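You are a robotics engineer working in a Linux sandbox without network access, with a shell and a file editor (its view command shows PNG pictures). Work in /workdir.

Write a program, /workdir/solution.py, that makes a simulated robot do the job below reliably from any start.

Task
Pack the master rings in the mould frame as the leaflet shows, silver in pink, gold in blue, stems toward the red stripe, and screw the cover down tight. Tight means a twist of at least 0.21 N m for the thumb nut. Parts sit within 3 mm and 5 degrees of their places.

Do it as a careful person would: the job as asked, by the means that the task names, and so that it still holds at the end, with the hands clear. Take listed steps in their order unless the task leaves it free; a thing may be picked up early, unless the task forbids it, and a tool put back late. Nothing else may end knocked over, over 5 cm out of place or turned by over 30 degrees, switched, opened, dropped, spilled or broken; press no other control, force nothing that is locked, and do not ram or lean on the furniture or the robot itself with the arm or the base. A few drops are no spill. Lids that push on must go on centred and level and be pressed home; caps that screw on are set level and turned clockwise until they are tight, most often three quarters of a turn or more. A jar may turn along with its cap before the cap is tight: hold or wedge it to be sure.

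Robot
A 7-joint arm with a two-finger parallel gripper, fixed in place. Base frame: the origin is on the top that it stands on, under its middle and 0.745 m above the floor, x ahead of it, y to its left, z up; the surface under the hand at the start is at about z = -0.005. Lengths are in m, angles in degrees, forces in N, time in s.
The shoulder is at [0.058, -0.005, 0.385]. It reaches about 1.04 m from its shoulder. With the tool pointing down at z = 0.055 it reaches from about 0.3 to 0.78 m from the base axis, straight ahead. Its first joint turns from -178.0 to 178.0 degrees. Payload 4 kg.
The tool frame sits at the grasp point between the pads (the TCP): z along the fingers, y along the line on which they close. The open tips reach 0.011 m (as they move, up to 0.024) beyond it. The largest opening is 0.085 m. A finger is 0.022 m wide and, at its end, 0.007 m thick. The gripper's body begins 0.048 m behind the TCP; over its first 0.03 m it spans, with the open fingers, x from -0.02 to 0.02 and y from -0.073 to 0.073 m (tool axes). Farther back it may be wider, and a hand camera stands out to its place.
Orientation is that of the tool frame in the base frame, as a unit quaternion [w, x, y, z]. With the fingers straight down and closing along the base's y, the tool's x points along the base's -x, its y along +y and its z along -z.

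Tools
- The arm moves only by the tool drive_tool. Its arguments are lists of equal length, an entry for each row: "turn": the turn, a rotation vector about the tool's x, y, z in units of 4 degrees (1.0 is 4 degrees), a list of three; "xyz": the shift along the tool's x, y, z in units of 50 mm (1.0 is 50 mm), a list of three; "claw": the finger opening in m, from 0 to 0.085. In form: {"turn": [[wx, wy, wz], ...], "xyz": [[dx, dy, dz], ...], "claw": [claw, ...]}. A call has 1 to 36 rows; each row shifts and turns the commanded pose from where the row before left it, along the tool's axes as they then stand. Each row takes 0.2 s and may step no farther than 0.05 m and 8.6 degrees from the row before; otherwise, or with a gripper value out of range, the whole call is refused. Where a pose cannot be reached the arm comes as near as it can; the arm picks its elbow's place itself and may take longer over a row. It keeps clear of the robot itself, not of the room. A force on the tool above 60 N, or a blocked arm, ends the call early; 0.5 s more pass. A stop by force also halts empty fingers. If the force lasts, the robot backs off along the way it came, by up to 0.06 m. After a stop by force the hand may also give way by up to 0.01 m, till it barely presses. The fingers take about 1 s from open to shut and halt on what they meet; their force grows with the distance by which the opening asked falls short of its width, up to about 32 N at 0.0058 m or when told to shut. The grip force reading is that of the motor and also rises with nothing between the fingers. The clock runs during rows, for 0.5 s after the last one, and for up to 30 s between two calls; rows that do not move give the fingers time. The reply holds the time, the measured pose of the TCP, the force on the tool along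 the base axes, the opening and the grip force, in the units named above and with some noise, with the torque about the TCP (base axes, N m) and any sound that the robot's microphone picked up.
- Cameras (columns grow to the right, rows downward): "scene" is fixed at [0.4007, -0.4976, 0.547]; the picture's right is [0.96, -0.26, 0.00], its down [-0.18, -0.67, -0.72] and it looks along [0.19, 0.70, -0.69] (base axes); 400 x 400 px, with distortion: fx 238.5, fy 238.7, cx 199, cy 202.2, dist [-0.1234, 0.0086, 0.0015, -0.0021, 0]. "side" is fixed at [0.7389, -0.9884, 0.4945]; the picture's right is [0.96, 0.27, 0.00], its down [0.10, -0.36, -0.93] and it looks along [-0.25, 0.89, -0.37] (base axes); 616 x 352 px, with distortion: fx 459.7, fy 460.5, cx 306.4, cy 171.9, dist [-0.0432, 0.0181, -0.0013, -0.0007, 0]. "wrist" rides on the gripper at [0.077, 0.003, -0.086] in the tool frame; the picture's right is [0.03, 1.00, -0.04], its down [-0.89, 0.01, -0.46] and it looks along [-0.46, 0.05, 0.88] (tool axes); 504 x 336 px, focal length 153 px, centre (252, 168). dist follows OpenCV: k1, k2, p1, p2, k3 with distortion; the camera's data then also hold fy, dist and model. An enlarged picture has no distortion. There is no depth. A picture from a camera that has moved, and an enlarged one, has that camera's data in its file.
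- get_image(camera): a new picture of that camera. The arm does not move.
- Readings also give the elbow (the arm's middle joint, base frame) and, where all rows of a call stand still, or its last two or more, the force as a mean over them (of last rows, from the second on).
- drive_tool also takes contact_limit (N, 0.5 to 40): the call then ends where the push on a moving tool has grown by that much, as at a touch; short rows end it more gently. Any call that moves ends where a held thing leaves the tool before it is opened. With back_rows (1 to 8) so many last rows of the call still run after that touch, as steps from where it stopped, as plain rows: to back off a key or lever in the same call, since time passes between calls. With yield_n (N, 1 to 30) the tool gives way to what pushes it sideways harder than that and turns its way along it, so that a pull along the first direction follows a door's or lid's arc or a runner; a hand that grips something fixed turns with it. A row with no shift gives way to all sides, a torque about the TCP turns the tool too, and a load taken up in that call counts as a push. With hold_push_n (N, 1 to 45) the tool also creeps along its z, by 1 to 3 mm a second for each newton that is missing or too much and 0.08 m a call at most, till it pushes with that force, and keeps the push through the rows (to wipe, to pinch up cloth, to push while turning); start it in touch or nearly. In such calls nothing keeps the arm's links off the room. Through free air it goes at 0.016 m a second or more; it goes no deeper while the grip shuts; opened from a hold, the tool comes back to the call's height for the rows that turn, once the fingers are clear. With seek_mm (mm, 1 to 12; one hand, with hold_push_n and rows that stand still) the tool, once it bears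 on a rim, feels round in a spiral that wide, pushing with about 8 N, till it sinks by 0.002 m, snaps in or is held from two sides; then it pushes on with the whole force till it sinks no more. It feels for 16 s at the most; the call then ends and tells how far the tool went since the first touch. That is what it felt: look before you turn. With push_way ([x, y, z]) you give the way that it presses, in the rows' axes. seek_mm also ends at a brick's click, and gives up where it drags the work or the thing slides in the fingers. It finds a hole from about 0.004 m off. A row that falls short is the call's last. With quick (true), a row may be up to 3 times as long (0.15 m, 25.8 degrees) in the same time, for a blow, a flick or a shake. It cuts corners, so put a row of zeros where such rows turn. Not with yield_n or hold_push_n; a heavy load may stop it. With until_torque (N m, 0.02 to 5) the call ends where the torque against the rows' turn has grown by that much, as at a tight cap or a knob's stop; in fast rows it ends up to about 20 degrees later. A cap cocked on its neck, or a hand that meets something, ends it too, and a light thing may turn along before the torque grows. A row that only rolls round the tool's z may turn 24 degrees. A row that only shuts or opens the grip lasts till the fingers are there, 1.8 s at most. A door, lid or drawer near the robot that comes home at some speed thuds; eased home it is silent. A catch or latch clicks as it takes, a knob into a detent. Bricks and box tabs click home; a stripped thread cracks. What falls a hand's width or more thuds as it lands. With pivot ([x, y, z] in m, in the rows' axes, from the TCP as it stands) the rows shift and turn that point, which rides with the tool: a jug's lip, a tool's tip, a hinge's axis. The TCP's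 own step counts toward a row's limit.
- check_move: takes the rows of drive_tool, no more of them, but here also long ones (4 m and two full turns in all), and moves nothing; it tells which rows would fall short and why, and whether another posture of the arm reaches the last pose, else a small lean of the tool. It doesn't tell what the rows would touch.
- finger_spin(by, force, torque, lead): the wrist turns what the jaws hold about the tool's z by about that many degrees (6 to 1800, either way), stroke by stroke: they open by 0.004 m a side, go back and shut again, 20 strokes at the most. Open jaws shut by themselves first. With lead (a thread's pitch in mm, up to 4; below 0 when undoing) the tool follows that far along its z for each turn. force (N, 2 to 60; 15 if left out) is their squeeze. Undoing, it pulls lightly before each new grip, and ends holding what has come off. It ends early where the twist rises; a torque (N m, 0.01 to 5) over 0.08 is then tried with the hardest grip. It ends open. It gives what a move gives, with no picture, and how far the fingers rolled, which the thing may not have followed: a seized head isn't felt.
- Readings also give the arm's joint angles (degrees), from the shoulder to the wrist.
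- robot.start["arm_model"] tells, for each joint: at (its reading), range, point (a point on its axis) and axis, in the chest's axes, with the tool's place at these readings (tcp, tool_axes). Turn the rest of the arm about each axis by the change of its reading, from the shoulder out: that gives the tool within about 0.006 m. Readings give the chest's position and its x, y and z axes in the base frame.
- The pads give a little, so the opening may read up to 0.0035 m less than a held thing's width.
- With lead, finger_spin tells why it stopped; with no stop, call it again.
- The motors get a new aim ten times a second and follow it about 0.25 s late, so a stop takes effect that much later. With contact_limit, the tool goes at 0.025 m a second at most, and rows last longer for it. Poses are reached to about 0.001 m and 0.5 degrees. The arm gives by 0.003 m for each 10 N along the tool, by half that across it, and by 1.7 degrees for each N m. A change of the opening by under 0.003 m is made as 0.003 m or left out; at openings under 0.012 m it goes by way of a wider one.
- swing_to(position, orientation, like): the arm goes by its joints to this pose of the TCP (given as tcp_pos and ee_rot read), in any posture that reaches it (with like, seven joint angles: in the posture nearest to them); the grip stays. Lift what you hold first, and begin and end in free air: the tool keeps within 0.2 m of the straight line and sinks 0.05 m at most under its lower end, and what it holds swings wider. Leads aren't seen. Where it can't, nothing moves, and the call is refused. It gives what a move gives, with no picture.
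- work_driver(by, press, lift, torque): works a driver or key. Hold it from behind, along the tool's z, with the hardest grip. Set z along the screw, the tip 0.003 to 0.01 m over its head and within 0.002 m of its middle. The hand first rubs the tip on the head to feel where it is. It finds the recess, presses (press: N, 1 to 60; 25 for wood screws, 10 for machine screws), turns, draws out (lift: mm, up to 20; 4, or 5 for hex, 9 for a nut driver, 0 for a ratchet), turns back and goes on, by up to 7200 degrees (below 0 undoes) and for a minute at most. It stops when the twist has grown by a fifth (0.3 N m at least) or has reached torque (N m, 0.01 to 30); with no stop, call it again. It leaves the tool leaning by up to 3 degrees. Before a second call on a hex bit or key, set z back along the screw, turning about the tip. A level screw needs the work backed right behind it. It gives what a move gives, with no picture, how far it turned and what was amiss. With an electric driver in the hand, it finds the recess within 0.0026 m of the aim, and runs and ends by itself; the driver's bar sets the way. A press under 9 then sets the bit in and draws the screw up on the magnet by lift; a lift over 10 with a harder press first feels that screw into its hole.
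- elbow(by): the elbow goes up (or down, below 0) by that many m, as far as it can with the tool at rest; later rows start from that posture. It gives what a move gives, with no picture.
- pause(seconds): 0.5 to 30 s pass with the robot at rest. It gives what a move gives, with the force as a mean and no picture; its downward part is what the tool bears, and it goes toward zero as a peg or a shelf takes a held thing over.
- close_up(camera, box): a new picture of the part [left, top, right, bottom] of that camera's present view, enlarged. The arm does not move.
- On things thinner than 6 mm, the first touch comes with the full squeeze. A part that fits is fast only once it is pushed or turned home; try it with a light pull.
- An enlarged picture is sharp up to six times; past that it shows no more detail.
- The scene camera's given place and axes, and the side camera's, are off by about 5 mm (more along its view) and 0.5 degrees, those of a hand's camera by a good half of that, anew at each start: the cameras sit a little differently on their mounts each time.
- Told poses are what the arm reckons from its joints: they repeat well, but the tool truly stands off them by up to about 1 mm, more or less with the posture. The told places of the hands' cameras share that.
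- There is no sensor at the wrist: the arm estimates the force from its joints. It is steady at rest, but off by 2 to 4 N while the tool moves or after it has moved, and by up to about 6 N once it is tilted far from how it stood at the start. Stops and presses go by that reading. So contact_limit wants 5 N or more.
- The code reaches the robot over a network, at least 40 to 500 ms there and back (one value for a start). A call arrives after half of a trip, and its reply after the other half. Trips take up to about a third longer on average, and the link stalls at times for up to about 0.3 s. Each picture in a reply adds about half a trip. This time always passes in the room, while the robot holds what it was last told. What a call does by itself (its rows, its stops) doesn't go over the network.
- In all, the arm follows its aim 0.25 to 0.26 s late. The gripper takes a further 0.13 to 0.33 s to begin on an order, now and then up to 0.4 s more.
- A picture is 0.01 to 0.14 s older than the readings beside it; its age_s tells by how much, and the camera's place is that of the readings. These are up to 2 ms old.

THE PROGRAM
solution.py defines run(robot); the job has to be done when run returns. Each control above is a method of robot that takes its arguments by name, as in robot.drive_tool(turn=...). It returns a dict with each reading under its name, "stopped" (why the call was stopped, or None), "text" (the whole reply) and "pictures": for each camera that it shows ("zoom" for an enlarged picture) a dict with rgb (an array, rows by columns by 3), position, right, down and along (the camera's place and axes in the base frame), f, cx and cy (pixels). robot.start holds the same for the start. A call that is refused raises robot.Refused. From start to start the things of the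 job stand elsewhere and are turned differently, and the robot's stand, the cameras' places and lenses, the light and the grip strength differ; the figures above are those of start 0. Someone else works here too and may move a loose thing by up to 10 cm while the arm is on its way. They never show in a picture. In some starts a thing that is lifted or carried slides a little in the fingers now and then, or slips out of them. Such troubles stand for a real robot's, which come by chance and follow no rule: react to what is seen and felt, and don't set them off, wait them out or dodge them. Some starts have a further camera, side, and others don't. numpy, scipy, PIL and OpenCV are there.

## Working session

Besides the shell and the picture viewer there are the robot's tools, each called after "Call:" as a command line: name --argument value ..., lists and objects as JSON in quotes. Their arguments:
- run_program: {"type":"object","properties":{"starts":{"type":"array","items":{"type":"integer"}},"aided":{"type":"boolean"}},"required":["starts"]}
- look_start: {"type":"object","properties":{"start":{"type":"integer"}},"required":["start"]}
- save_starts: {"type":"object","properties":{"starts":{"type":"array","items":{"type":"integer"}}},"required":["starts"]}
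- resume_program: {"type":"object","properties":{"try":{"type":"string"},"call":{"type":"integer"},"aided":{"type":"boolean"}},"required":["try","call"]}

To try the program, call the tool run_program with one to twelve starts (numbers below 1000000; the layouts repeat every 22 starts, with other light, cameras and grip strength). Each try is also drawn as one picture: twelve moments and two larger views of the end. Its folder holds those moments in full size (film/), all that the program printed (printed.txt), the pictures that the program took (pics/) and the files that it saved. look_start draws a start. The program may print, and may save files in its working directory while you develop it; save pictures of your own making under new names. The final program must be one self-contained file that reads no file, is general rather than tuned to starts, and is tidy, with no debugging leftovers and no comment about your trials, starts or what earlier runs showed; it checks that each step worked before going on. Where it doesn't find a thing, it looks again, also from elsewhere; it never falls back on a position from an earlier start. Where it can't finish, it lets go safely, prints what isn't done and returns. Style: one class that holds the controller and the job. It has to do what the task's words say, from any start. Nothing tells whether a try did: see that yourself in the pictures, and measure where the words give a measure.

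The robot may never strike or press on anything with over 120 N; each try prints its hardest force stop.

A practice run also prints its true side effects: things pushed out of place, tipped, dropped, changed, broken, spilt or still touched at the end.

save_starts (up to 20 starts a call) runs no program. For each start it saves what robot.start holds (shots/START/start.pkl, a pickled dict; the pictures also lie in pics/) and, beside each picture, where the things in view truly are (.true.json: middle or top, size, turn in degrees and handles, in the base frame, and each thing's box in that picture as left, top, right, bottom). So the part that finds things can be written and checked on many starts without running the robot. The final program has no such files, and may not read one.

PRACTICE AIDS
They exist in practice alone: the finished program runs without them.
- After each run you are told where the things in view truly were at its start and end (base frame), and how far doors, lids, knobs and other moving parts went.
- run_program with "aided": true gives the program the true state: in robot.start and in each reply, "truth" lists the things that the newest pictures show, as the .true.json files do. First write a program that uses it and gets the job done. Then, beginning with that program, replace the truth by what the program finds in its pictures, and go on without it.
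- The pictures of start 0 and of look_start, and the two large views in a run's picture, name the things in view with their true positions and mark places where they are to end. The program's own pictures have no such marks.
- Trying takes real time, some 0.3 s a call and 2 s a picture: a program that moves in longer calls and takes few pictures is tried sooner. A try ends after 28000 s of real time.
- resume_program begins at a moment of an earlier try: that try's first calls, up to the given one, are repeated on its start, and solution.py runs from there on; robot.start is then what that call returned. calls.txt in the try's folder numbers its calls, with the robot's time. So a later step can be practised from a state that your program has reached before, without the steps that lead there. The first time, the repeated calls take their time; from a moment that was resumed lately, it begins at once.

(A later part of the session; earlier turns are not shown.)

```bash
cd /workdir && ls && wc -l src/* && cat src/00_head.py src/10_shapes.py
```

```text
__pycache__
build.sh
data
dev
pics
runs
shots
solution.py
src
start0
tmp
tools
   207 src/00_head.py
   151 src/10_shapes.py
   359 src/20_vision.py
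   147 src/30_motion.py
   142 src/40_paths.py
   137 src/50_survey.py
   278 src/60_finding.py
   378 src/70_handling.py
   159 src/80_job.py
     3 src/99_run.py
  1961 total
"""Packs two master rings in a double mould frame and screws the cover down."""
import itertools
from collections import namedtuple
from types import SimpleNamespace

import cv2
import numpy as np
from numpy.linalg import inv, norm
from scipy import fft, ndimage
from scipy.spatial.transform import Rotation

MM = 1e-3
X, Y, Z = np.eye(3)
DOWN = np.diag([1.0, -1.0, -1.0, 1.0])

# The parts' proportions in mm; their common scale is measured on the base.
# A part's origin is the middle of its top face, and its -y faces the stripe.
SIZE = {
    "base": (184.0, 120.0, 13.0),
    "frame": (170.4, 92.9, 18.4),
    "cover": (170.4, 92.9, 4.6),
    "bed": (44.6, 69.8, 11.5),
    "upturned bed": (44.6, 69.8, 11.5),
    "pad": (44.5, 69.7, 6.6),
    "ring": (22.0, 22.0, 6.0),
    "standing ring": (6.0, 22.0, 22.0),
    "pin": (7.4, 7.4, 38.6),
    "lying pin": (7.4, 38.6, 7.4),
    "nut": (28.2, 28.2, 14.5),
    "tumbled nut": (28.2, 28.2, 14.5),
    "upturned nut": (28.2, 28.2, 9.7),
    "block": (164.6, 42.8, 15.5),
}
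STUD_X, STUD_HEIGHT = 75.6, 41.0
PIN_Y, PIN_END, HOLE_DEPTH = 36.9, 5.7, 7.4
WINDOW_X, WINDOW = 31.5, (45.7, 70.9)
RECESS_Y, RECESS, RECESS_DEPTH = 11.5, 23.7, 6.0
STEM, STEM_WIDTH, STEM_HOLDS = 38.7, 2.6, (-19, -25, -31)
RING_REST = ((-58.0, -19.0, 0.0), (58.0, 19.0, 8.0))
KNOB, KNOB_HEIGHT = 23.0, 21.5
HEAD_HEIGHT, HUB, BORE = 9.7, 17.5, 8.0
ROUND, KEYED = ("pin", "nut", "tumbled nut", "upturned nut"), ("bed", "ring", "standing ring")
ON_EDGE = ("tumbled nut", "standing ring")
RUBBER, SUNK = ("bed", "upturned bed", "pad"), ("bed", "ring", "pad")
# Half the width of the bright line along a shiny part.
GLEAM = {"ring": 1.1, "lying pin": 1.7}
# What a part may become by a fall.
TOPPLED = {"pin": ("lying pin", "pin"), "nut": ("tumbled nut", "upturned nut"),
           "bed": ("bed", "upturned bed"), "ring": ("ring", "standing ring")}
STOCK = {"base": 1, "frame": 1, "cover": 1, "nut": 2, "bed": 2, "pad": 2, "ring": 2, "block": 1, "pin": 2}
# How high the tops of the parts that wait on rests are over the table.
RAISED = {"pad": 19.0, "ring": 26.0, "pin": 42.0}

# How each kind is held: the turns of the hand on it, the fingers' offsets along it, how deep
# they take it, and the greatest tilt of the hand for seating it (degrees and mm).
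Handling = namedtuple("Handling", "yaws offsets depth tilt")
ANY_WAY, ACROSS = range(0, 360, 15), (90, 270)
HANDLING = {
    "pin": Handling(ANY_WAY, (0,), 12.0, 50),
    "lying pin": Handling(ACROSS, (10, -10), 5.2, 65),
    "frame": Handling(ACROSS, (0,), 15.0, 40),
    "bed": Handling(ACROSS, (0, 8, -8, 15, -15), 4.5, 25),
    "upturned bed": Handling(ACROSS, (15, -15), 9.0, -1),
    "ring": Handling(ACROSS, (0,), 3.9, 15),
    "standing ring": Handling(ACROSS, (0, 6), 10.0, -1),
    "pad": Handling(ACROSS, (0, 8, -8, 15, -15), 3.3, 10),
    "cover": Handling(ANY_WAY, (0,), 15.0, 40),
    "nut": Handling(ANY_WAY, (0,), 9.0, 50),
    "tumbled nut": Handling(ACROSS, (5, -6), 12.0, -1),
    "upturned nut": Handling(ANY_WAY, (0,), 7.0, -1),
}
# How high over its seat a part meets the mould, and how near it has to get to be let go (mm).
ENTRY = {"pin": (HOLE_DEPTH, 2.5), "frame": (STUD_HEIGHT, 5.0), "bed": (18.4, 15.0),
         "ring": (RECESS_DEPTH, 5.8), "pad": (6.9, 5.4), "cover": (22.6, 4.0), "nut": (9.0, 4.0)}
# Where a part is tried in turn: mm from its seat, in a direction from the fingers' width.
NUDGES = [(distance, direction + side)
          for distance, direction in ((0, 0), (0.8, 0), (0.7, 90), (1.8, 0), (1.5, 60), (1.5, 120), (3, 0), (4.3, 0))
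          for side in (0, 180)]
PITCH, NUT_TRAVEL = 1.25, 9.0
# How a fallen part may lean, in degrees about its x and y.
LEANS = ((0, 0), (15, 0), (-15, 0), (0, 12), (0, -12))
# How far from upright a part may be let go, in degrees.
TIPPINGS = (0, 25, -25, 50, -50, 70, -70, 90, -90, 180)
# How a held part may have slid: along the fingers' width and down (mm), and round (degrees).
SLIDES = [*itertools.product((0,), (0, 2, 4, 6, 8, 11), (0, 6, -6, 12, -12, 20, -20)),
          *itertools.product((3, -3, 6, -6), (0,), (0,))]
STROKE_STEP = 8.25
SEATED = 1.1 * MM
TIGHT = 0.21
ATTEMPTS = 12

# The leaflet's order: each part's kind and colour, and its seat on the base in mm.
STEPS = (
    ("pin", None, (0, PIN_Y, 31.2)), ("pin", None, (0, -PIN_Y, 31.2)),
    ("frame", None, (0, 0, 18.4)),
    ("bed", "pink", (-WINDOW_X, 0, 11.5)), ("bed", "blue", (WINDOW_X, 0, 11.5)),
    ("ring", "silver", (-WINDOW_X, RECESS_Y, 11.5)), ("ring", "gold", (WINDOW_X, RECESS_Y, 11.5)),
    ("pad", "pink", (-WINDOW_X, 0, 18.1)), ("pad", "blue", (WINDOW_X, 0, 18.1)),
    ("cover", None, (0, 0, 23.0)),
    ("nut", None, (STUD_X, 0, 37.5)), ("nut", None, (-STUD_X, 0, 37.5)),
)

# The robot's own measures in m.
NARROW, OPEN = 0.0125, 0.085
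SHOULDER = np.array([0.06, 0.0, 0.385])
UPPER_ARM, FOREARM, WRIST = 0.4208, 0.3144, 0.3095
NEAREST, FARTHEST = 0.252, 0.728
STAND = (((-0.095, -0.125, 0.06), (0.118, 0.214, 0.1)),
         ((0.015, -0.045, 0.1), (0.105, 0.045, 0.3)),
         ((-0.095, 0.125, 0.1), (-0.03, 0.195, 1.0)))
ELBOW_FENCE = (((1, 0, 0), 0.11), ((1, -0.6, 0), 0.04))

# The grid on which the room is mapped.
CELL, CORNER, CELLS = 0.01, np.array([-0.6, -1.2, -0.04]), (190, 240, 56)


class Job:
    """The controller and the job."""

    class Trouble(Exception):
        """A step did not work out."""

    def __init__(self, robot):
        self.robot = robot
        self.tool = self.joints = self.gap = self.reply = None
        self.base = self.held = self.grip = self.width = None
        self.note(robot.start)
        self.claw = OPEN
        model, chest = robot.start["arm_model"], self.shift(*robot.start["chest position"])
        chest[:3, :3] = np.transpose(robot.start["chest axes"])
        tool = self.shift(*model["tcp"])
        tool[:3, :3] = Rotation.from_matrix(np.transpose(model["tool_axes"])).as_matrix()
        self.arm = SimpleNamespace(
            at=np.array(model["at"]), limits=np.add(model["range"], (1, -1)).T,
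            points=self.apply(chest, model["point"]), axes=model["axis"] @ chest[:3, :3].T,
            tool=chest @ tool)
        self.lens = self.develop(robot.start["pictures"]["wrist"])
        self.mount = inv(self.tool) @ self.lens.told
        self.correction = np.eye(4)
        self.unit, self.table = MM, -5 * MM
        self.parts, self.rests, self.vacated, self.unreached = [], [], [], []
        self.heights = self.field = None
        self.skins = {}
        self.steps, self.faults = list(STEPS), []

    # ------------------------------------------------------------ geometry

    @staticmethod
    def turn(axis, degrees):
        pose = np.eye(4)
        pose[:3, :3] = cv2.Rodrigues(np.radians(degrees) * np.asarray(axis, float))[0]
        return pose

    @staticmethod
    def shift(x, y, z):
        pose = np.eye(4)
        pose[:3, 3] = x, y, z
        return pose

    @classmethod
    def motion(cls, step):
        """The pose for a shift in mm and a rotation vector in degrees."""
        return cls.shift(*np.multiply(step[:3], MM)) @ cls.turn(step[3:6], 1.0)

    @staticmethod
    def apply(pose, points):
        return np.asarray(points) @ pose[:3, :3].T + pose[:3, 3]

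    @staticmethod
    def rotation_vector(pose):
        return Rotation.from_matrix(pose[:3, :3]).as_rotvec(degrees=True)

    @staticmethod
    def bearing(vector):
        return np.degrees(np.arctan2(vector[1], vector[0]))

    @staticmethod
    def wrap(degrees):
        return (degrees + 180.0) % 360.0 - 180.0

    @classmethod
    def difference(cls, first, second):
        """The distance in m and the angle in degrees between two poses."""
        step = inv(first) @ second
        return norm(step[:3, 3]), norm(cls.rotation_vector(step))

    @classmethod
    def attitude(cls, heading, tilt, roll):
        """The tool pointing down and by tilt toward a heading, its camera side rolled from it."""
        return cls.turn(Z, heading) @ cls.turn(Y, -tilt) @ cls.turn(Z, roll) @ DOWN

    @classmethod
    def above(cls, pose, height):
        return cls.shift(0, 0, height) @ pose

    @classmethod
    def backed(cls, tool, distance):
        """The tool raised within the plane between its fingers."""
        way = Z - tool[:3, 1] * tool[2, 1]
        return cls.shift(*distance * way / norm(way)) @ tool

    @classmethod
    def box(cls, pose, low, high):
        """A box as its inverse pose and its half sizes."""
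        low, high = np.asarray(low, float), np.asarray(high, float)
        return inv(pose @ cls.shift(*(low + high) / 2)), np.abs(high - low) / 2

    # -------------------------------------------------------------- shapes

    @staticmethod
    def line(start, end, count):
        """Edge samples, each a point and its tangent."""
        start, along = np.asarray(start, float), np.subtract(end, start)
        steps = (np.arange(count)[:, None] + 0.5) / count
        return np.hstack([start + steps * along,
                          np.tile(along / norm(along), (count, 1))])

    @staticmethod
    def circle(x, y, z, diameter, count, middle=0.0, span=360.0):
        angle = np.radians(middle + span * ((np.arange(count) + 0.5) / count - 0.5))
        cos, sin, zero = np.cos(angle), np.sin(angle), np.zeros(count)
        return np.column_stack([x + diameter / 2 * cos, y + diameter / 2 * sin, z + zero,
                                -sin, cos, zero])

    @classmethod
    def rectangle(cls, x, y, width, length, pitch):
        corners = [np.array([x + i * width / 2, y + j * length / 2, 0.0])
                   for i, j in ((1, -1), (1, 1), (-1, 1), (-1, -1), (1, -1))]
        return np.vstack([cls.line(a, b, max(2, int(norm(b - a) / pitch)))
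                          for a, b in zip(corners, corners[1:])])

    @classmethod
    def rod(cls, start, end, diameter, count, eye):
        """The two sides of a rod as seen from the eye."""
        side = np.cross(np.subtract(end, start), eye - start)
        side *= diameter / 2 / (norm(side) + 1e-9)
        return np.vstack([cls.line(start + s * side, end + s * side, count) for s in (1, -1)])

    def edges(self, kind, eye):
        """Groups of edge samples that a part shows to an eye, in mm in its own frame.

        A ring or pin that lies somewhere is too shiny for edges, and shows its middle lines.
        """
        width, length, height = SIZE[kind.split()[-1]]
        circle, rectangle = self.circle, self.rectangle
        facing = self.bearing(eye)
        if kind == "base":
            return [rectangle(0, 0, width, length, 6), rectangle(0, -54.3, 175.5, 8.2, 5),
                    np.vstack([circle(0, s * PIN_Y, 0, 8.1, 14) for s in (1, -1)]),
                    np.vstack([circle(s * STUD_X, 0, STUD_HEIGHT, 6.1, 12) for s in (1, -1)])]
        if kind in ("frame", "cover"):
            holes = [circle(s * STUD_X, 0, 0, 9.2, 12) for s in (1, -1)]
            holes += [circle(0, s * PIN_Y, 0, 8.1, 12) for s in (1, -1)]
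            groups = [rectangle(0, 0, width, length, 6), np.vstack(holes)]
            windows = [rectangle(s * WINDOW_X, 0, *WINDOW, 5) for s in (1, -1)]
            return groups + windows if kind == "frame" else groups
        if kind == "bed":
            groove = [self.line((x, -31.2, 0), (x, -1, 0), 12) for x in (2.15, -2.15)]
            return [rectangle(0, 0, width, length, 3), np.vstack(groove),
                    circle(0, RECESS_Y, 0, RECESS, 36, 90, 330)]
        if kind == "ring":
            return [circle(0, 0, -0.6, 19.7, 40, 90, 330),
                    self.line((0, -13, -2.4), (0, 1 - STEM, -2.4), 24)]
        if kind == "held ring":
            return [np.vstack([circle(0, 0, near, diameter, 14, facing, 145),
                               circle(0, 0, -height - near, diameter, 14, facing + 180, 145)])
                    for diameter, near in ((21.8, -5.3), (17.8, -0.7))
                    ] + [self.rod((0, -15, -3), (0, 1 - STEM, -3), STEM_WIDTH, 14, eye)]
        if kind == "standing ring":
            axle, facing = -width / 2, self.bearing(eye[1:])
            rims = np.vstack([circle(0, axle, np.copysign(2.3, eye[0]) * s, width, 12, facing + 90 * (s + 1), 145)
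                              for s in (1, -1)])[:, (2, 0, 1, 5, 3, 4)]
            return [np.vstack([rims, self.rod((-2.3, 0, axle), (2.3, 0, axle), width, 4, eye)]),
                    np.vstack([self.rod((0, -13, axle), (0, 1 - STEM, axle), 2 * GLEAM["ring"], 12, eye),
                               self.line((-0.5, -STEM, axle), (0.5, -STEM, axle), 4)])]
        if kind == "held pin":
            return [circle(0, 0, 0, PIN_END, 20), circle(0, 0, 0.9 - height, width, 12, facing, 150)]
        if kind == "lying pin":
            return [self.line((0, 2 - height / 2, -2), (0, height / 2 - 2, -2), 28)]
        if kind in ("nut", "upturned nut"):
            return [circle(0, 0, 0, width, 48), circle(0, 0, height - SIZE[kind][2], BORE, 24)]
        if kind == "tumbled nut":
            return [self.nut_edges(eye)]
        if kind == "pin":
            return [circle(0, 0, 0, PIN_END, 20),
                    self.rod((0, 0, -2), (0, 0, 2 - height), width, 16, eye)]
        return [rectangle(0, 0, width, length, 3 if kind == "pad" else 5)]

    def nut_edges(self, eye):
        """The edge samples of a nut that its own body does not hide from an eye."""
        width, _, height = SIZE["nut"]
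        rims = ((0, width), (0, BORE), (HEAD_HEIGHT, width), (height, HUB), (height, BORE))
        model = np.vstack([self.circle(0, 0, -depth, diameter, 14 + int(diameter)) for depth, diameter in rims]
                          + [self.rod(0 * Z, -HEAD_HEIGHT * Z, width, 4, eye),
                             self.rod(-HEAD_HEIGHT * Z, -height * Z, HUB, 3, eye)])
        rays = eye - model[:, :3]
        steps = model[:, :3] + np.arange(1, 28)[:, None, None] * rays / norm(rays, axis=1, keepdims=True)
        depth = -steps[..., 2]
        body = np.where(depth < HEAD_HEIGHT, width, HUB) * (depth > 0) * (depth < height)
        return model[np.all(2 * norm(steps[..., :2], axis=2) > body - 0.3, axis=0)]

    def extent(self, kind):
        """How far a part reaches from its origin, seen from above."""
        width, length, _ = SIZE[kind]
        return self.unit * {"ring": STEM, "standing ring": STEM, "pin": width / 2,
                            "nut": width / 2}.get(kind, np.hypot(width, length) / 2)

    def boxes(self, kind, pose):
        """The boxes that fill a part."""
        x, y, height = np.divide(SIZE[kind], (2, 2, 1))
        spans = [((-x, -y, -height), (x, y, 0))]
        if kind == "base":
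            spans += [((s * STUD_X - 4, -4, 0), (s * STUD_X + 4, 4, STUD_HEIGHT))
                      for s in (1, -1)]
        elif kind == "cover":
            spans.append(((-KNOB / 2, -KNOB / 2, 0), (KNOB / 2, KNOB / 2, KNOB_HEIGHT)))
        elif kind == "ring":
            spans = [((-a, -b, -height), (a, b, 0)) for a, b in ((x, 4), (8, 8), (4, y))]
            spans.append(((-2, -STEM, -height), (2, -y, -1.5)))
        elif kind == "frame":
            inner, outer = WINDOW_X - WINDOW[0] / 2, WINDOW_X + WINDOW[0] / 2
            spans = [((-inner, -y, -height), (inner, y, 0))]
            for s in (1, -1):
                spans += [((s * outer, -y, -height), (s * x, y, 0)),
                          ((-x, s * WINDOW[1] / 2, -height), (x, s * y, 0))]
        return [self.box(pose, *np.multiply(span, self.unit)) for span in spans]

    @staticmethod
    def tip(gap):
        """How far the finger tips reach beyond the TCP at an opening."""
        return min(0.024, np.sqrt(0.05715 ** 2 - (gap / 2 - 0.0055) ** 2) - 0.03256)

    @classmethod
    def hand_spans(cls, gap):
        """The hand as boxes in the tool frame; the first eight are the fingers' ends."""
        y, tip = gap / 2, cls.tip(gap)
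        finger = [((-0.011, y, tip - 0.038), (0.011, y + 0.0075, tip)),
                  ((-0.007, y + 0.007, tip - 0.007), (0.007, y + 0.0098, tip - 0.003)),
                  ((-0.007, y + 0.007, tip - 0.04), (0.007, y + 0.014, tip - 0.0065)),
                  ((-0.007, y + 0.014, tip - 0.04), (0.007, y + 0.021, tip - 0.018)),
                  ((-0.02, y * 0.6, tip - 0.065), (0.02, y + 0.03, tip - 0.039))]
        spans = [np.multiply(span, (1, s, 1)) for span in finger for s in (1, -1)]
        reach = 0.062 + y / 4
        return spans + [((-0.02, -reach, -0.095), (0.02, reach, tip - 0.06)),
                        ((-0.04, -0.04, -0.15), (0.04, 0.04, -0.07)),
                        ((-0.068, -0.025, -0.13), (-0.04, 0.025, -0.08)),
                        ((-0.045, -0.045, -0.34), (0.045, 0.045, -0.15)),
                        ((0.04, -0.048, -0.175), (0.085, 0.048, -0.13)),
                        ((0.04, -0.028, -0.13), (0.1, 0.028, -0.075))]

    def scenery(self, without=()):
        """The boxes of the stand and of every known thing that is not in the hand."""
        boxes = [self.box(np.eye(4), *span) for span in STAND] + self.rests
        for part in self.parts:
            if part is not self.held and not any(part is other for other in without):
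                boxes += self.boxes(part.kind, part.pose)
        return boxes
```

```bash
cd /workdir && cat src/70_handling.py
```

```text
    # ------------------------------------------------------------ handling

    def hold(self, part, yaw, tilt, depth, offset=0.0, skew=0.0):
        """A way to hold a part: the tool's pose on it, and the width between the fingers.

        offset moves the fingers along their width; by skew the part turns as they close.
        """
        kind, by_stem = part.kind.split()[-1], offset in STEM_HOLDS
        widths = {"frame": 2 * WINDOW_X - WINDOW[0], "cover": KNOB,
                  "ring": STEM_WIDTH if by_stem else SIZE[part.kind][0]}
        width = self.unit * widths.get(kind, SIZE[kind][int(yaw % 180 == 0)])
        pose, tip = self.attitude(yaw, tilt, 0), self.tip(width)
        face = self.apply(pose, self.shell((-0.011, 0, tip - 0.038), (0.011, 0, tip), MM))
        top = face[:, 2].min() + depth * MM
        pose[:3, 3] = *-face[face[:, 2] < top, :2].mean(axis=0), -top
        pose[:3, 3] += self.apply(self.turn(Z, yaw % 180), (offset, 0, KNOB_HEIGHT * (kind == "cover"))) * self.unit
        righted, size = np.eye(4), np.multiply(SIZE[part.kind], self.unit)
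        if part.kind == "tumbled nut":
            axis = part.pose[:3, 2]
            top = part.pose[:3, 3] + (Z - axis) * HEAD_HEIGHT / 2 * self.unit
            pose = inv(part.pose) @ self.shift(*top) @ self.turn(Z, self.bearing(axis) - 90) @ pose
            righted = self.turn(Z, self.bearing(pose[:3, 1]))
        elif part.kind == "lying pin":
            righted = self.shift(*size * (0, np.sign(offset), -1) / 2) @ self.turn(X, -90 * np.sign(offset))
        elif part.kind == "standing ring":
            righted = self.shift(*size * (1, 0, -1) / 2) @ self.turn(Y, 90)
        elif by_stem:
            stem = self.shift(0, 0, -size[2] / 2)
            righted = stem @ self.turn(Y, self.bearing(part.pose[2, 2::-2])) @ inv(stem)
            pose = righted @ pose
        elif part.kind.startswith("upturned"):
            righted = self.above(self.turn(X, 180), -size[2])
        spare = (6 if part.kind == "ring" else 12) * MM + 0.03 * np.sin(np.radians(abs(skew)))
        return SimpleNamespace(kind=kind, pose=self.turn(Z, skew) @ pose, grip=inv(pose) @ righted,
                               width=width, opening=min(width + spare, OPEN),
                               depth=depth * MM, side="stem" if by_stem else (yaw % 180, offset))

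    @staticmethod
    def slack(kind):
        """How far the fingers open to let go. Wider round a ring, they would wedge in the frame."""
        return (1.8 if kind == "ring" else 4.5) * MM

    def effort(self, tool, gap, boxes, rise):
        """A cost for working at a pose and coming down to it from a height."""
        cost = self.strain(tool)
        if np.isfinite(cost):
            cost = max(cost, self.strain(self.above(tool, rise))) + self.risk(tool, gap, boxes)
        return cost

    def best_turn(self, kind, seat, grip, width, boxes):
        """Of the ways round that a part may take its seat, the easiest, and its cost."""
        def tool(turn):
            return self.above(self.base.pose @ turn, ENTRY[kind][1] * self.unit) @ inv(grip)

        def twist(turn):
            outward = self.wrist(tool(turn))
            return (1 - outward @ tool(turn)[:3, 0] / norm(outward)) / 2

        def effort(turn):
            return self.effort(tool(turn), width + self.slack(kind), boxes, 0.06)

        best = self.cheapest([(twist(turn), turn) for turn in self.turns(kind, seat)], effort)
        return best, np.inf if best is None else effort(best)

    @staticmethod
    def styles(part, direct):
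        """The arguments of hold, with their costs, for seating a part directly or for shifting it."""
        kind, handling, skews = part.kind, HANDLING[part.kind], (0,)
        sides = [(abs(offset) / 20, yaw, offset) for yaw in handling.yaws for offset in handling.offsets]
        if kind in ("bed", "pad") and not direct:
            sides, skews = sides + [(5, 0, 0), (5, 180, 0)], (0, 8, -8, 15, -15)
        elif kind == "ring" and not direct:
            sides = [(abs(offset) / 4, yaw, offset) for yaw in ANY_WAY for offset in (0, 7, -7)]
            sides += [(2, yaw, offset) for yaw in ACROSS for offset in STEM_HOLDS]
        elif kind == "ring" and part.pose[2, 2] < 0.997:
            return
        for (cost, yaw, offset), skew, tilt in itertools.product(sides, skews, range(-40, 66, 5)):
            depth, fits = handling.depth + min(abs(tilt) / 20, 1.5), True
            if direct:
                fits = abs(tilt) <= handling.tilt
            elif kind in RUBBER:
                depth, fits = 9.0, kind != "upturned bed" or offset * tilt * (180 - yaw) <= 0
            elif offset in STEM_HOLDS:
                depth += 1.4
            elif kind == "ring":
                fits = offset == 0 or abs(tilt) <= 5
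            if fits:
                yield cost + max(tilt / 10, -tilt / 6) + abs(skew) / 4, (yaw, tilt, depth, offset, skew)

    def choose_hold(self, part, seat):
        """The best hold on a part, and whether it serves to put the part into its seat."""
        here, there = self.scenery(), self.scenery([part])

        def seating(hold):
            return self.best_turn(hold.kind, seat, hold.grip, hold.width, there)[1]

        def effort(option):
            hold = self.hold(part, *option[0])
            tool, upright_tilt = part.pose @ hold.pose, self.bearing((-hold.grip[2, 2], hold.grip[0, 2]))
            cost = (self.effort(tool, hold.opening, here, 0.04) + 13 * part.misses.count(hold.side)
                    + max(0, upright_tilt - 75, -60 - upright_tilt) / 3)
            if part.kind == "ring" and cost < 120:
                cost += max(self.risk(self.backed(tool, rise * MM), hold.opening, here) for rise in (2.5, 6))
            return cost + seating(hold) if option[1] and cost < 120 else cost

        options, detour, direct = [], 0, sorted(self.styles(part, True))
        if seat is not None and direct:
            options += [(cost, (style, True)) for cost, style in direct]
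            detour = 10 + min(20, *(seating(self.hold(part, *style)) for _, style in direct[:10]))
        if "pin" not in part.kind:
            options += [(cost + detour, (style, False)) for cost, style in self.styles(part, False)]
        option = self.cheapest(options, effort, 120)
        if option is None:
            raise self.Trouble(f"the {part.kind} cannot be reached")
        return self.hold(part, *option[0]), option[1]

    def close_in(self, part, hover):
        """Comes to a tool pose given in a part's frame, measuring the part on the way.

        Views in the hand's last attitude come first, since they share the arm's errors.
        A plate in the hand may hide the mould from near by; then the far view has to do.
        """
        expected, tool, near = part.pose, part.pose @ hover, None
        far = (self.face(part, [tool], [tool], distance=0.13 + self.extent(part.kind))
               and self.sight(part, 0.015))
        if far:
            self.relocate(part, far[1])
            near = self.try_travel(part.pose @ hover) and self.sight(part, 0.015)
        if near and self.measure(part, [far, near]):
            self.relocate(part, self.fit([near], part.kind, (1, 1, 0, 0, 0, 0.2), part, pose=part.pose))
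        elif near or not far or self.held is None or self.held.kind not in ("frame", "cover"):
            self.relocate(part, expected)
            if not self.inspect(part, 0.015):
                self.relocate(part, expected)
                raise self.Trouble(f"the {part.kind} is not where it was")
        distance, angle = self.difference(expected, part.pose)
        if distance > 8 * MM or angle > (14 if part.fallen else 9):
            raise self.Trouble(f"the {part.kind} has moved")
        distance, angle = self.difference(self.tool, part.pose @ hover)
        if distance > 6 * MM or angle > 6:
            self.travel(part.pose @ hover)

    def pick(self, part, hold, direct):
        """Takes a part and lifts it clear.

        A ring leaves little room for error: the fingers feel for its top, or for what it lies on.
        """
        hover = inv(part.pose) @ self.backed(part.pose @ hold.pose, hold.depth + 0.022)
        self.set_claw(max(NARROW, hold.opening))
        self.close_in(part, hover)
        if part.kind == "ring" and direct:
            part.pose = self.above(part.pose, np.clip(self.probe(part.pose), -2 * MM, 2 * MM))
            self.travel(part.pose @ hover)
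        self.set_claw(hold.opening)
        tool, beyond = part.pose @ hold.pose, 2 * MM * (part.kind == "ring" and not direct)
        self.settle(self.backed(tool, hold.depth + 2 * MM), 0.4 * MM)
        part.misses.append(hold.side)
        touched = self.feel(self.backed(tool, -beyond), 1.5 * MM if beyond else 3 * MM)
        if self.difference(self.tool, tool)[0] > 2 * MM + beyond:
            raise self.Trouble(f"the fingers do not get round the {part.kind}")
        if (part.kind in SUNK and not (touched or beyond or self.lies_on(part, self.base))
                and self.difference(self.tool, tool)[0] > 0.4 * MM):
            self.settle(tool, 0.25 * MM)
        self.set_claw(hold.width - 3.5 * MM if part.kind in RUBBER else 0)
        if abs(self.gap - hold.width) > min(4 * MM, hold.width / 2) or not self.squeezing():
            raise self.Trouble(f"the fingers missed the {part.kind}")
        part.kind, part.fallen = hold.kind, False
        part.pose = part.origin = tool @ hold.grip
        self.held, self.grip, self.width = part, hold.grip.copy(), hold.width
        self.grip[::2, 3] = (inv(self.tool) @ part.pose)[::2, 3]
        for x in {"frame": (-50, -25, 0, 25, 50), "bed": (0,)}.get(part.kind, ()):
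            self.vacated.append(self.apply(part.pose, X * x * self.unit)[:2])
        self.lift(0.035)
        part.misses = []

    def check_grip(self):
        """Measures how the held part sits in the fingers.

        One view cannot tell a shift from a slide down, and the latter is far likelier.
        A pin that is seen from its side shows too little.
        """
        part, kind = self.held, self.held.kind
        eye = (inv(self.grip) @ self.mount)[:3, 3]
        if kind == "pin" and eye[2] < norm(eye) / 2:
            return
        model = f"held {kind}" if kind in ("pin", "ring") else kind
        points = self.apply(self.tool, self.load())
        view = self.look(np.vstack([points + 8 * MM, points - 8 * MM, points - 0.012 * Z]))
        tool = self.tool_in(view)
        pinch = self.apply(tool, Z * (self.tip(self.gap) - HANDLING[kind].depth * MM / 2))
        pinch = self.shift(*pinch) @ self.attitude(self.bearing(tool[:3, 1]) + 90, 0, 0)
        freedom = (0.25, 0.4, 1.5, 0.3, 1.5, 0.3 if kind in ROUND else 1)
        known = tool @ self.grip

        def fitted(slide):
            slid = pinch @ self.motion((slide[0], 0, slide[1], 0, slide[2], 0)) @ inv(pinch) @ known
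            return self.fit([(view, slid)], model, freedom, part, (6, 4, 3, 2), pivot=pinch)

        slides = [(np.abs(slide) @ (0.04, 0.01, 0.006) + 0.08 * any(slide), slide) for slide in SLIDES]
        slide = self.cheapest(slides, lambda slide: 1 - self.likeness(view, model, fitted(slide), part), 0.5)
        if slide is not None:
            pose = fitted(slide)
            self.grip = inv(tool) @ self.above(pose, min(0, known[2, 3] - pose[2, 3]))

    def release(self):
        """Lets the held part go where it is, and lifts the fingers clear."""
        part, self.held = self.held, None
        part.pose = self.tool @ self.grip
        self.set_claw(max(NARROW, max(self.gap, self.width - 0.3 * MM) + self.slack(part.kind)))
        self.lift(0.035)

    def place(self, seat):
        """Puts the held part into its seat, which is given in the base's frame."""
        part, kind = self.held, self.held.kind
        host = self.every("frame")[0] if kind in SUNK else self.base
        entry, release = np.multiply(ENTRY[kind], self.unit)
        self.check_grip()
        seat, _ = self.best_turn(kind, seat, self.grip, self.width, self.scenery())
        if seat is None:
            raise self.Trouble(f"the seat of the {kind} is out of reach")
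        self.close_in(host, self.above(inv(host.seat) @ seat, entry + 0.015) @ inv(self.grip))
        for distance, direction in NUDGES:
            self.check_grip()
            tool = self.base.pose @ seat @ inv(self.grip)
            tool[:3, 3] += self.turn(Z, self.bearing(tool[:3, 1]) + direction)[:3, 1] * distance * MM
            self.settle(self.above(tool, entry + 1.5 * MM))
            touched = self.feel(self.above(tool, -5 * MM), 2 * MM)
            if touched and -3.5 * MM < self.tool[2, 3] - tool[2, 3] < release:
                self.release()
                part.pose = self.base.pose @ seat
                return
            self.move(self.above(tool, entry + 6 * MM), 5 * MM)
        raise self.Trouble(f"the {kind} does not go in")

    def centre(self, ring, seat):
        """Pushes a ring that leans half in its recess to the middle, by closing in on its seat."""
        boxes = self.scenery([ring])
        options = [(abs(tilt) / 5, self.base.pose @ seat @ self.hold(ring, yaw, tilt, 0.5).pose)
                   for yaw in ACROSS for tilt in range(-15, 16, 5)]
        tool = self.cheapest(options, lambda tool: self.effort(self.above(tool, 0.01), 0.04, boxes, 0.04))
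        if tool is None:
            return
        self.set_claw(42 * self.unit)
        self.travel(self.above(tool, 0.04))
        self.settle(self.above(tool, 0.016))
        for opening in (27, 23):
            self.feel(tool)
            self.lift(MM)
            self.set_claw(opening * self.unit)
        self.set_claw(26 * self.unit)
        self.lift(0.035)

    def clearing(self):
        """A pose for the held part where a larger one lay and it is easy to take, or None.

        If the hand cannot turn it right way up, it is stood on edge so that it tips that way,
        or else laid upside down where there is room for a flatter hold.
        """
        kind, boxes, options = self.held.kind, self.scenery(), []
        load = self.apply(inv(self.grip), self.load())
        leans = TIPPINGS if self.grip[2, 2] > -0.8 and kind in TOPPLED else (0,)
        hinge = self.grip[int(abs(self.grip[1, 2]) < 0.9), :3]
        for spot, yaw, lean in itertools.product(self.vacated, ANY_WAY, leans):
            pose = self.shift(*spot, 0) @ self.turn(Z, yaw) @ self.turn(hinge, lean)
            pose[2, 3] = self.table - self.apply(pose, load)[:, 2].min()
            points = self.apply(pose, load)
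            space = min(self.distances(points, boxes).min(), self.room(points).min())
            options.append((self.difference(self.tool @ self.grip, pose)[1] / 180
                            + min((lean / 30) ** 2, 14) + 30 * max(0, 1 - space / 0.025) ** 2, pose))

        def effort(pose):
            cost = self.effort(self.above(pose, 3 * MM) @ inv(self.grip), self.gap + 6 * MM, boxes, 0.05)
            again = self.hold(self.held, 90, 55 * (pose[2, 2] < -0.9), HANDLING[kind].depth)
            return cost if cost > 30 else cost + min(
                self.effort(self.resting(pose, kind, 0) @ turn @ again.pose, again.opening, boxes, 0.05)
                for turn in (np.eye(4), self.turn(Z, 180)))

        return self.cheapest(options, effort, 30)

    def resting(self, pose, kind, floor):
        """Where a part lies flat under a pose, on something that is floor mm high."""
        height = self.table + (floor + SIZE[kind][2]) * self.unit
        return self.shift(*pose[:2, 3], height) @ self.turn(Z, self.bearing(pose[:3, 0]))

    def set_aside(self):
        """Puts the held part down on a free spot, or else where it was taken from."""
        part, pose = self.held, self.clearing()
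        pose = part.origin if pose is None else pose
        tool = pose @ inv(self.grip)
        self.travel(self.above(tool, 0.04))
        self.settle(self.above(tool, 0.015))
        lowest = self.apply(tool, self.skin(self.gap)[0])[:, 2].min()
        self.feel(self.above(tool, max(0.5 * MM, self.table + MM - lowest)), 3 * MM)
        self.release()
        part.pose, part.fallen = pose, pose[2, 2] < 0.99

    # ------------------------------------------------------------ screwing

    def stroke_plan(self, nut):
        """The holds, STROKE_STEP apart, of the longest clear stroke on a nut."""
        boxes, best = self.scenery([nut]), []
        home = self.above(nut.pose, -self.thread_left(nut))
        heading = self.bearing(nut.pose[:3, 3] - SHOULDER) - self.bearing(nut.pose[:3, 0])
        for tilt in (0, -8, 8, -15, 15):
            run = []
            for yaw in np.arange(132, -133, -STROKE_STEP):
                hold = self.hold(nut, heading + yaw, tilt, HANDLING["nut"].depth)
                clear = self.effort(home @ hold.pose, hold.opening, boxes, 0.04) < 2.5
                run = run + [hold] if clear else []
                best = max(best, run, key=len)
            if len(best) > 9:
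                break
        if len(best) < 7:
            raise self.Trouble("there is no room to turn the nut")
        return best

    def thread_left(self, nut):
        """How far a nut is above the cover."""
        return nut.pose[2, 3] - SIZE["nut"][2] * self.unit - self.every("cover")[0].pose[2, 3]

    def twists(self, poses):
        """The twist readings at rest after each small turn along the poses."""
        readings = []
        for start, end in zip(poses, poses[1:]):
            for pose in self.between(start, end, degrees=3):
                self.follow([pose])
                readings.append(self.reply["moment"][2])
        return readings

    def stroke(self, nut, holds, sense=1, test=False):
        """Turns a nut through holds, and goes back open. Tells whether the nut resisted.

        A test measures the twist against that of the same turns with open fingers.
        """
        lead = sense * PITCH * self.unit * STROKE_STEP / 360
        sinks = np.minimum(lead * np.arange(len(holds)), max(0, self.thread_left(nut)))
        poses = [self.above(nut.pose, -sink) @ hold.pose for sink, hold in zip(sinks, holds)]
        if test:
            idle = np.mean(self.twists(poses[:3])[1:])
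            self.set_claw(0)
            resisted = max(self.twists(poses[2:7])) - idle > TIGHT
        else:
            self.set_claw(0)
            resisted = bool(self.follow(poses[1:], until_torque=2 * TIGHT if sense > 0 else 1.0))
        self.set_claw(holds[0].width + 8 * MM)
        reached = np.argmin([self.difference(self.tool, pose)[1] for pose in poses])
        nut.pose = self.above(nut.pose, -sinks[reached])
        self.follow([nut.pose @ hold.pose for hold in [*holds[reached::-2], holds[0]]], quick=True)
        return resisted

    def straddle(self, nut, hold):
        """Brings the open fingers down beside a nut on its stud."""
        self.set_claw(hold.opening)
        self.close_in(nut, self.above(hold.pose, 0.03))
        self.settle(self.above(nut.pose @ hold.pose, hold.depth + 2 * MM), 0.3 * MM)
        self.feel(nut.pose @ hold.pose, 3 * MM)

    def tighten(self, nut):
        """Screws a nut down. Tells whether it has passed the test of its twist twice."""
        holds, passed = self.stroke_plan(nut), 0
        self.straddle(nut, holds[0])
        for _ in range(8 + int(3000 / STROKE_STEP / (len(holds) - 1))):
            if self.stroke(nut, holds) or self.thread_left(nut) < 0.1 * MM:
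                passed = passed + 1 if self.stroke(nut, holds, test=True) else 0
            if passed == 2:
                break
        self.lift(0.035)
        return passed == 2

    def unscrew(self, nut):
        """Turns a nut back till it is off the thread."""
        holds = self.stroke_plan(nut)[::-1]
        self.straddle(nut, holds[0])
        for _ in range(4 + int(3000 / STROKE_STEP / (len(holds) - 1))):
            if self.thread_left(nut) < (NUT_TRAVEL + PITCH) * self.unit:
                self.stroke(nut, holds, -1)
        self.lift(0.035)
```

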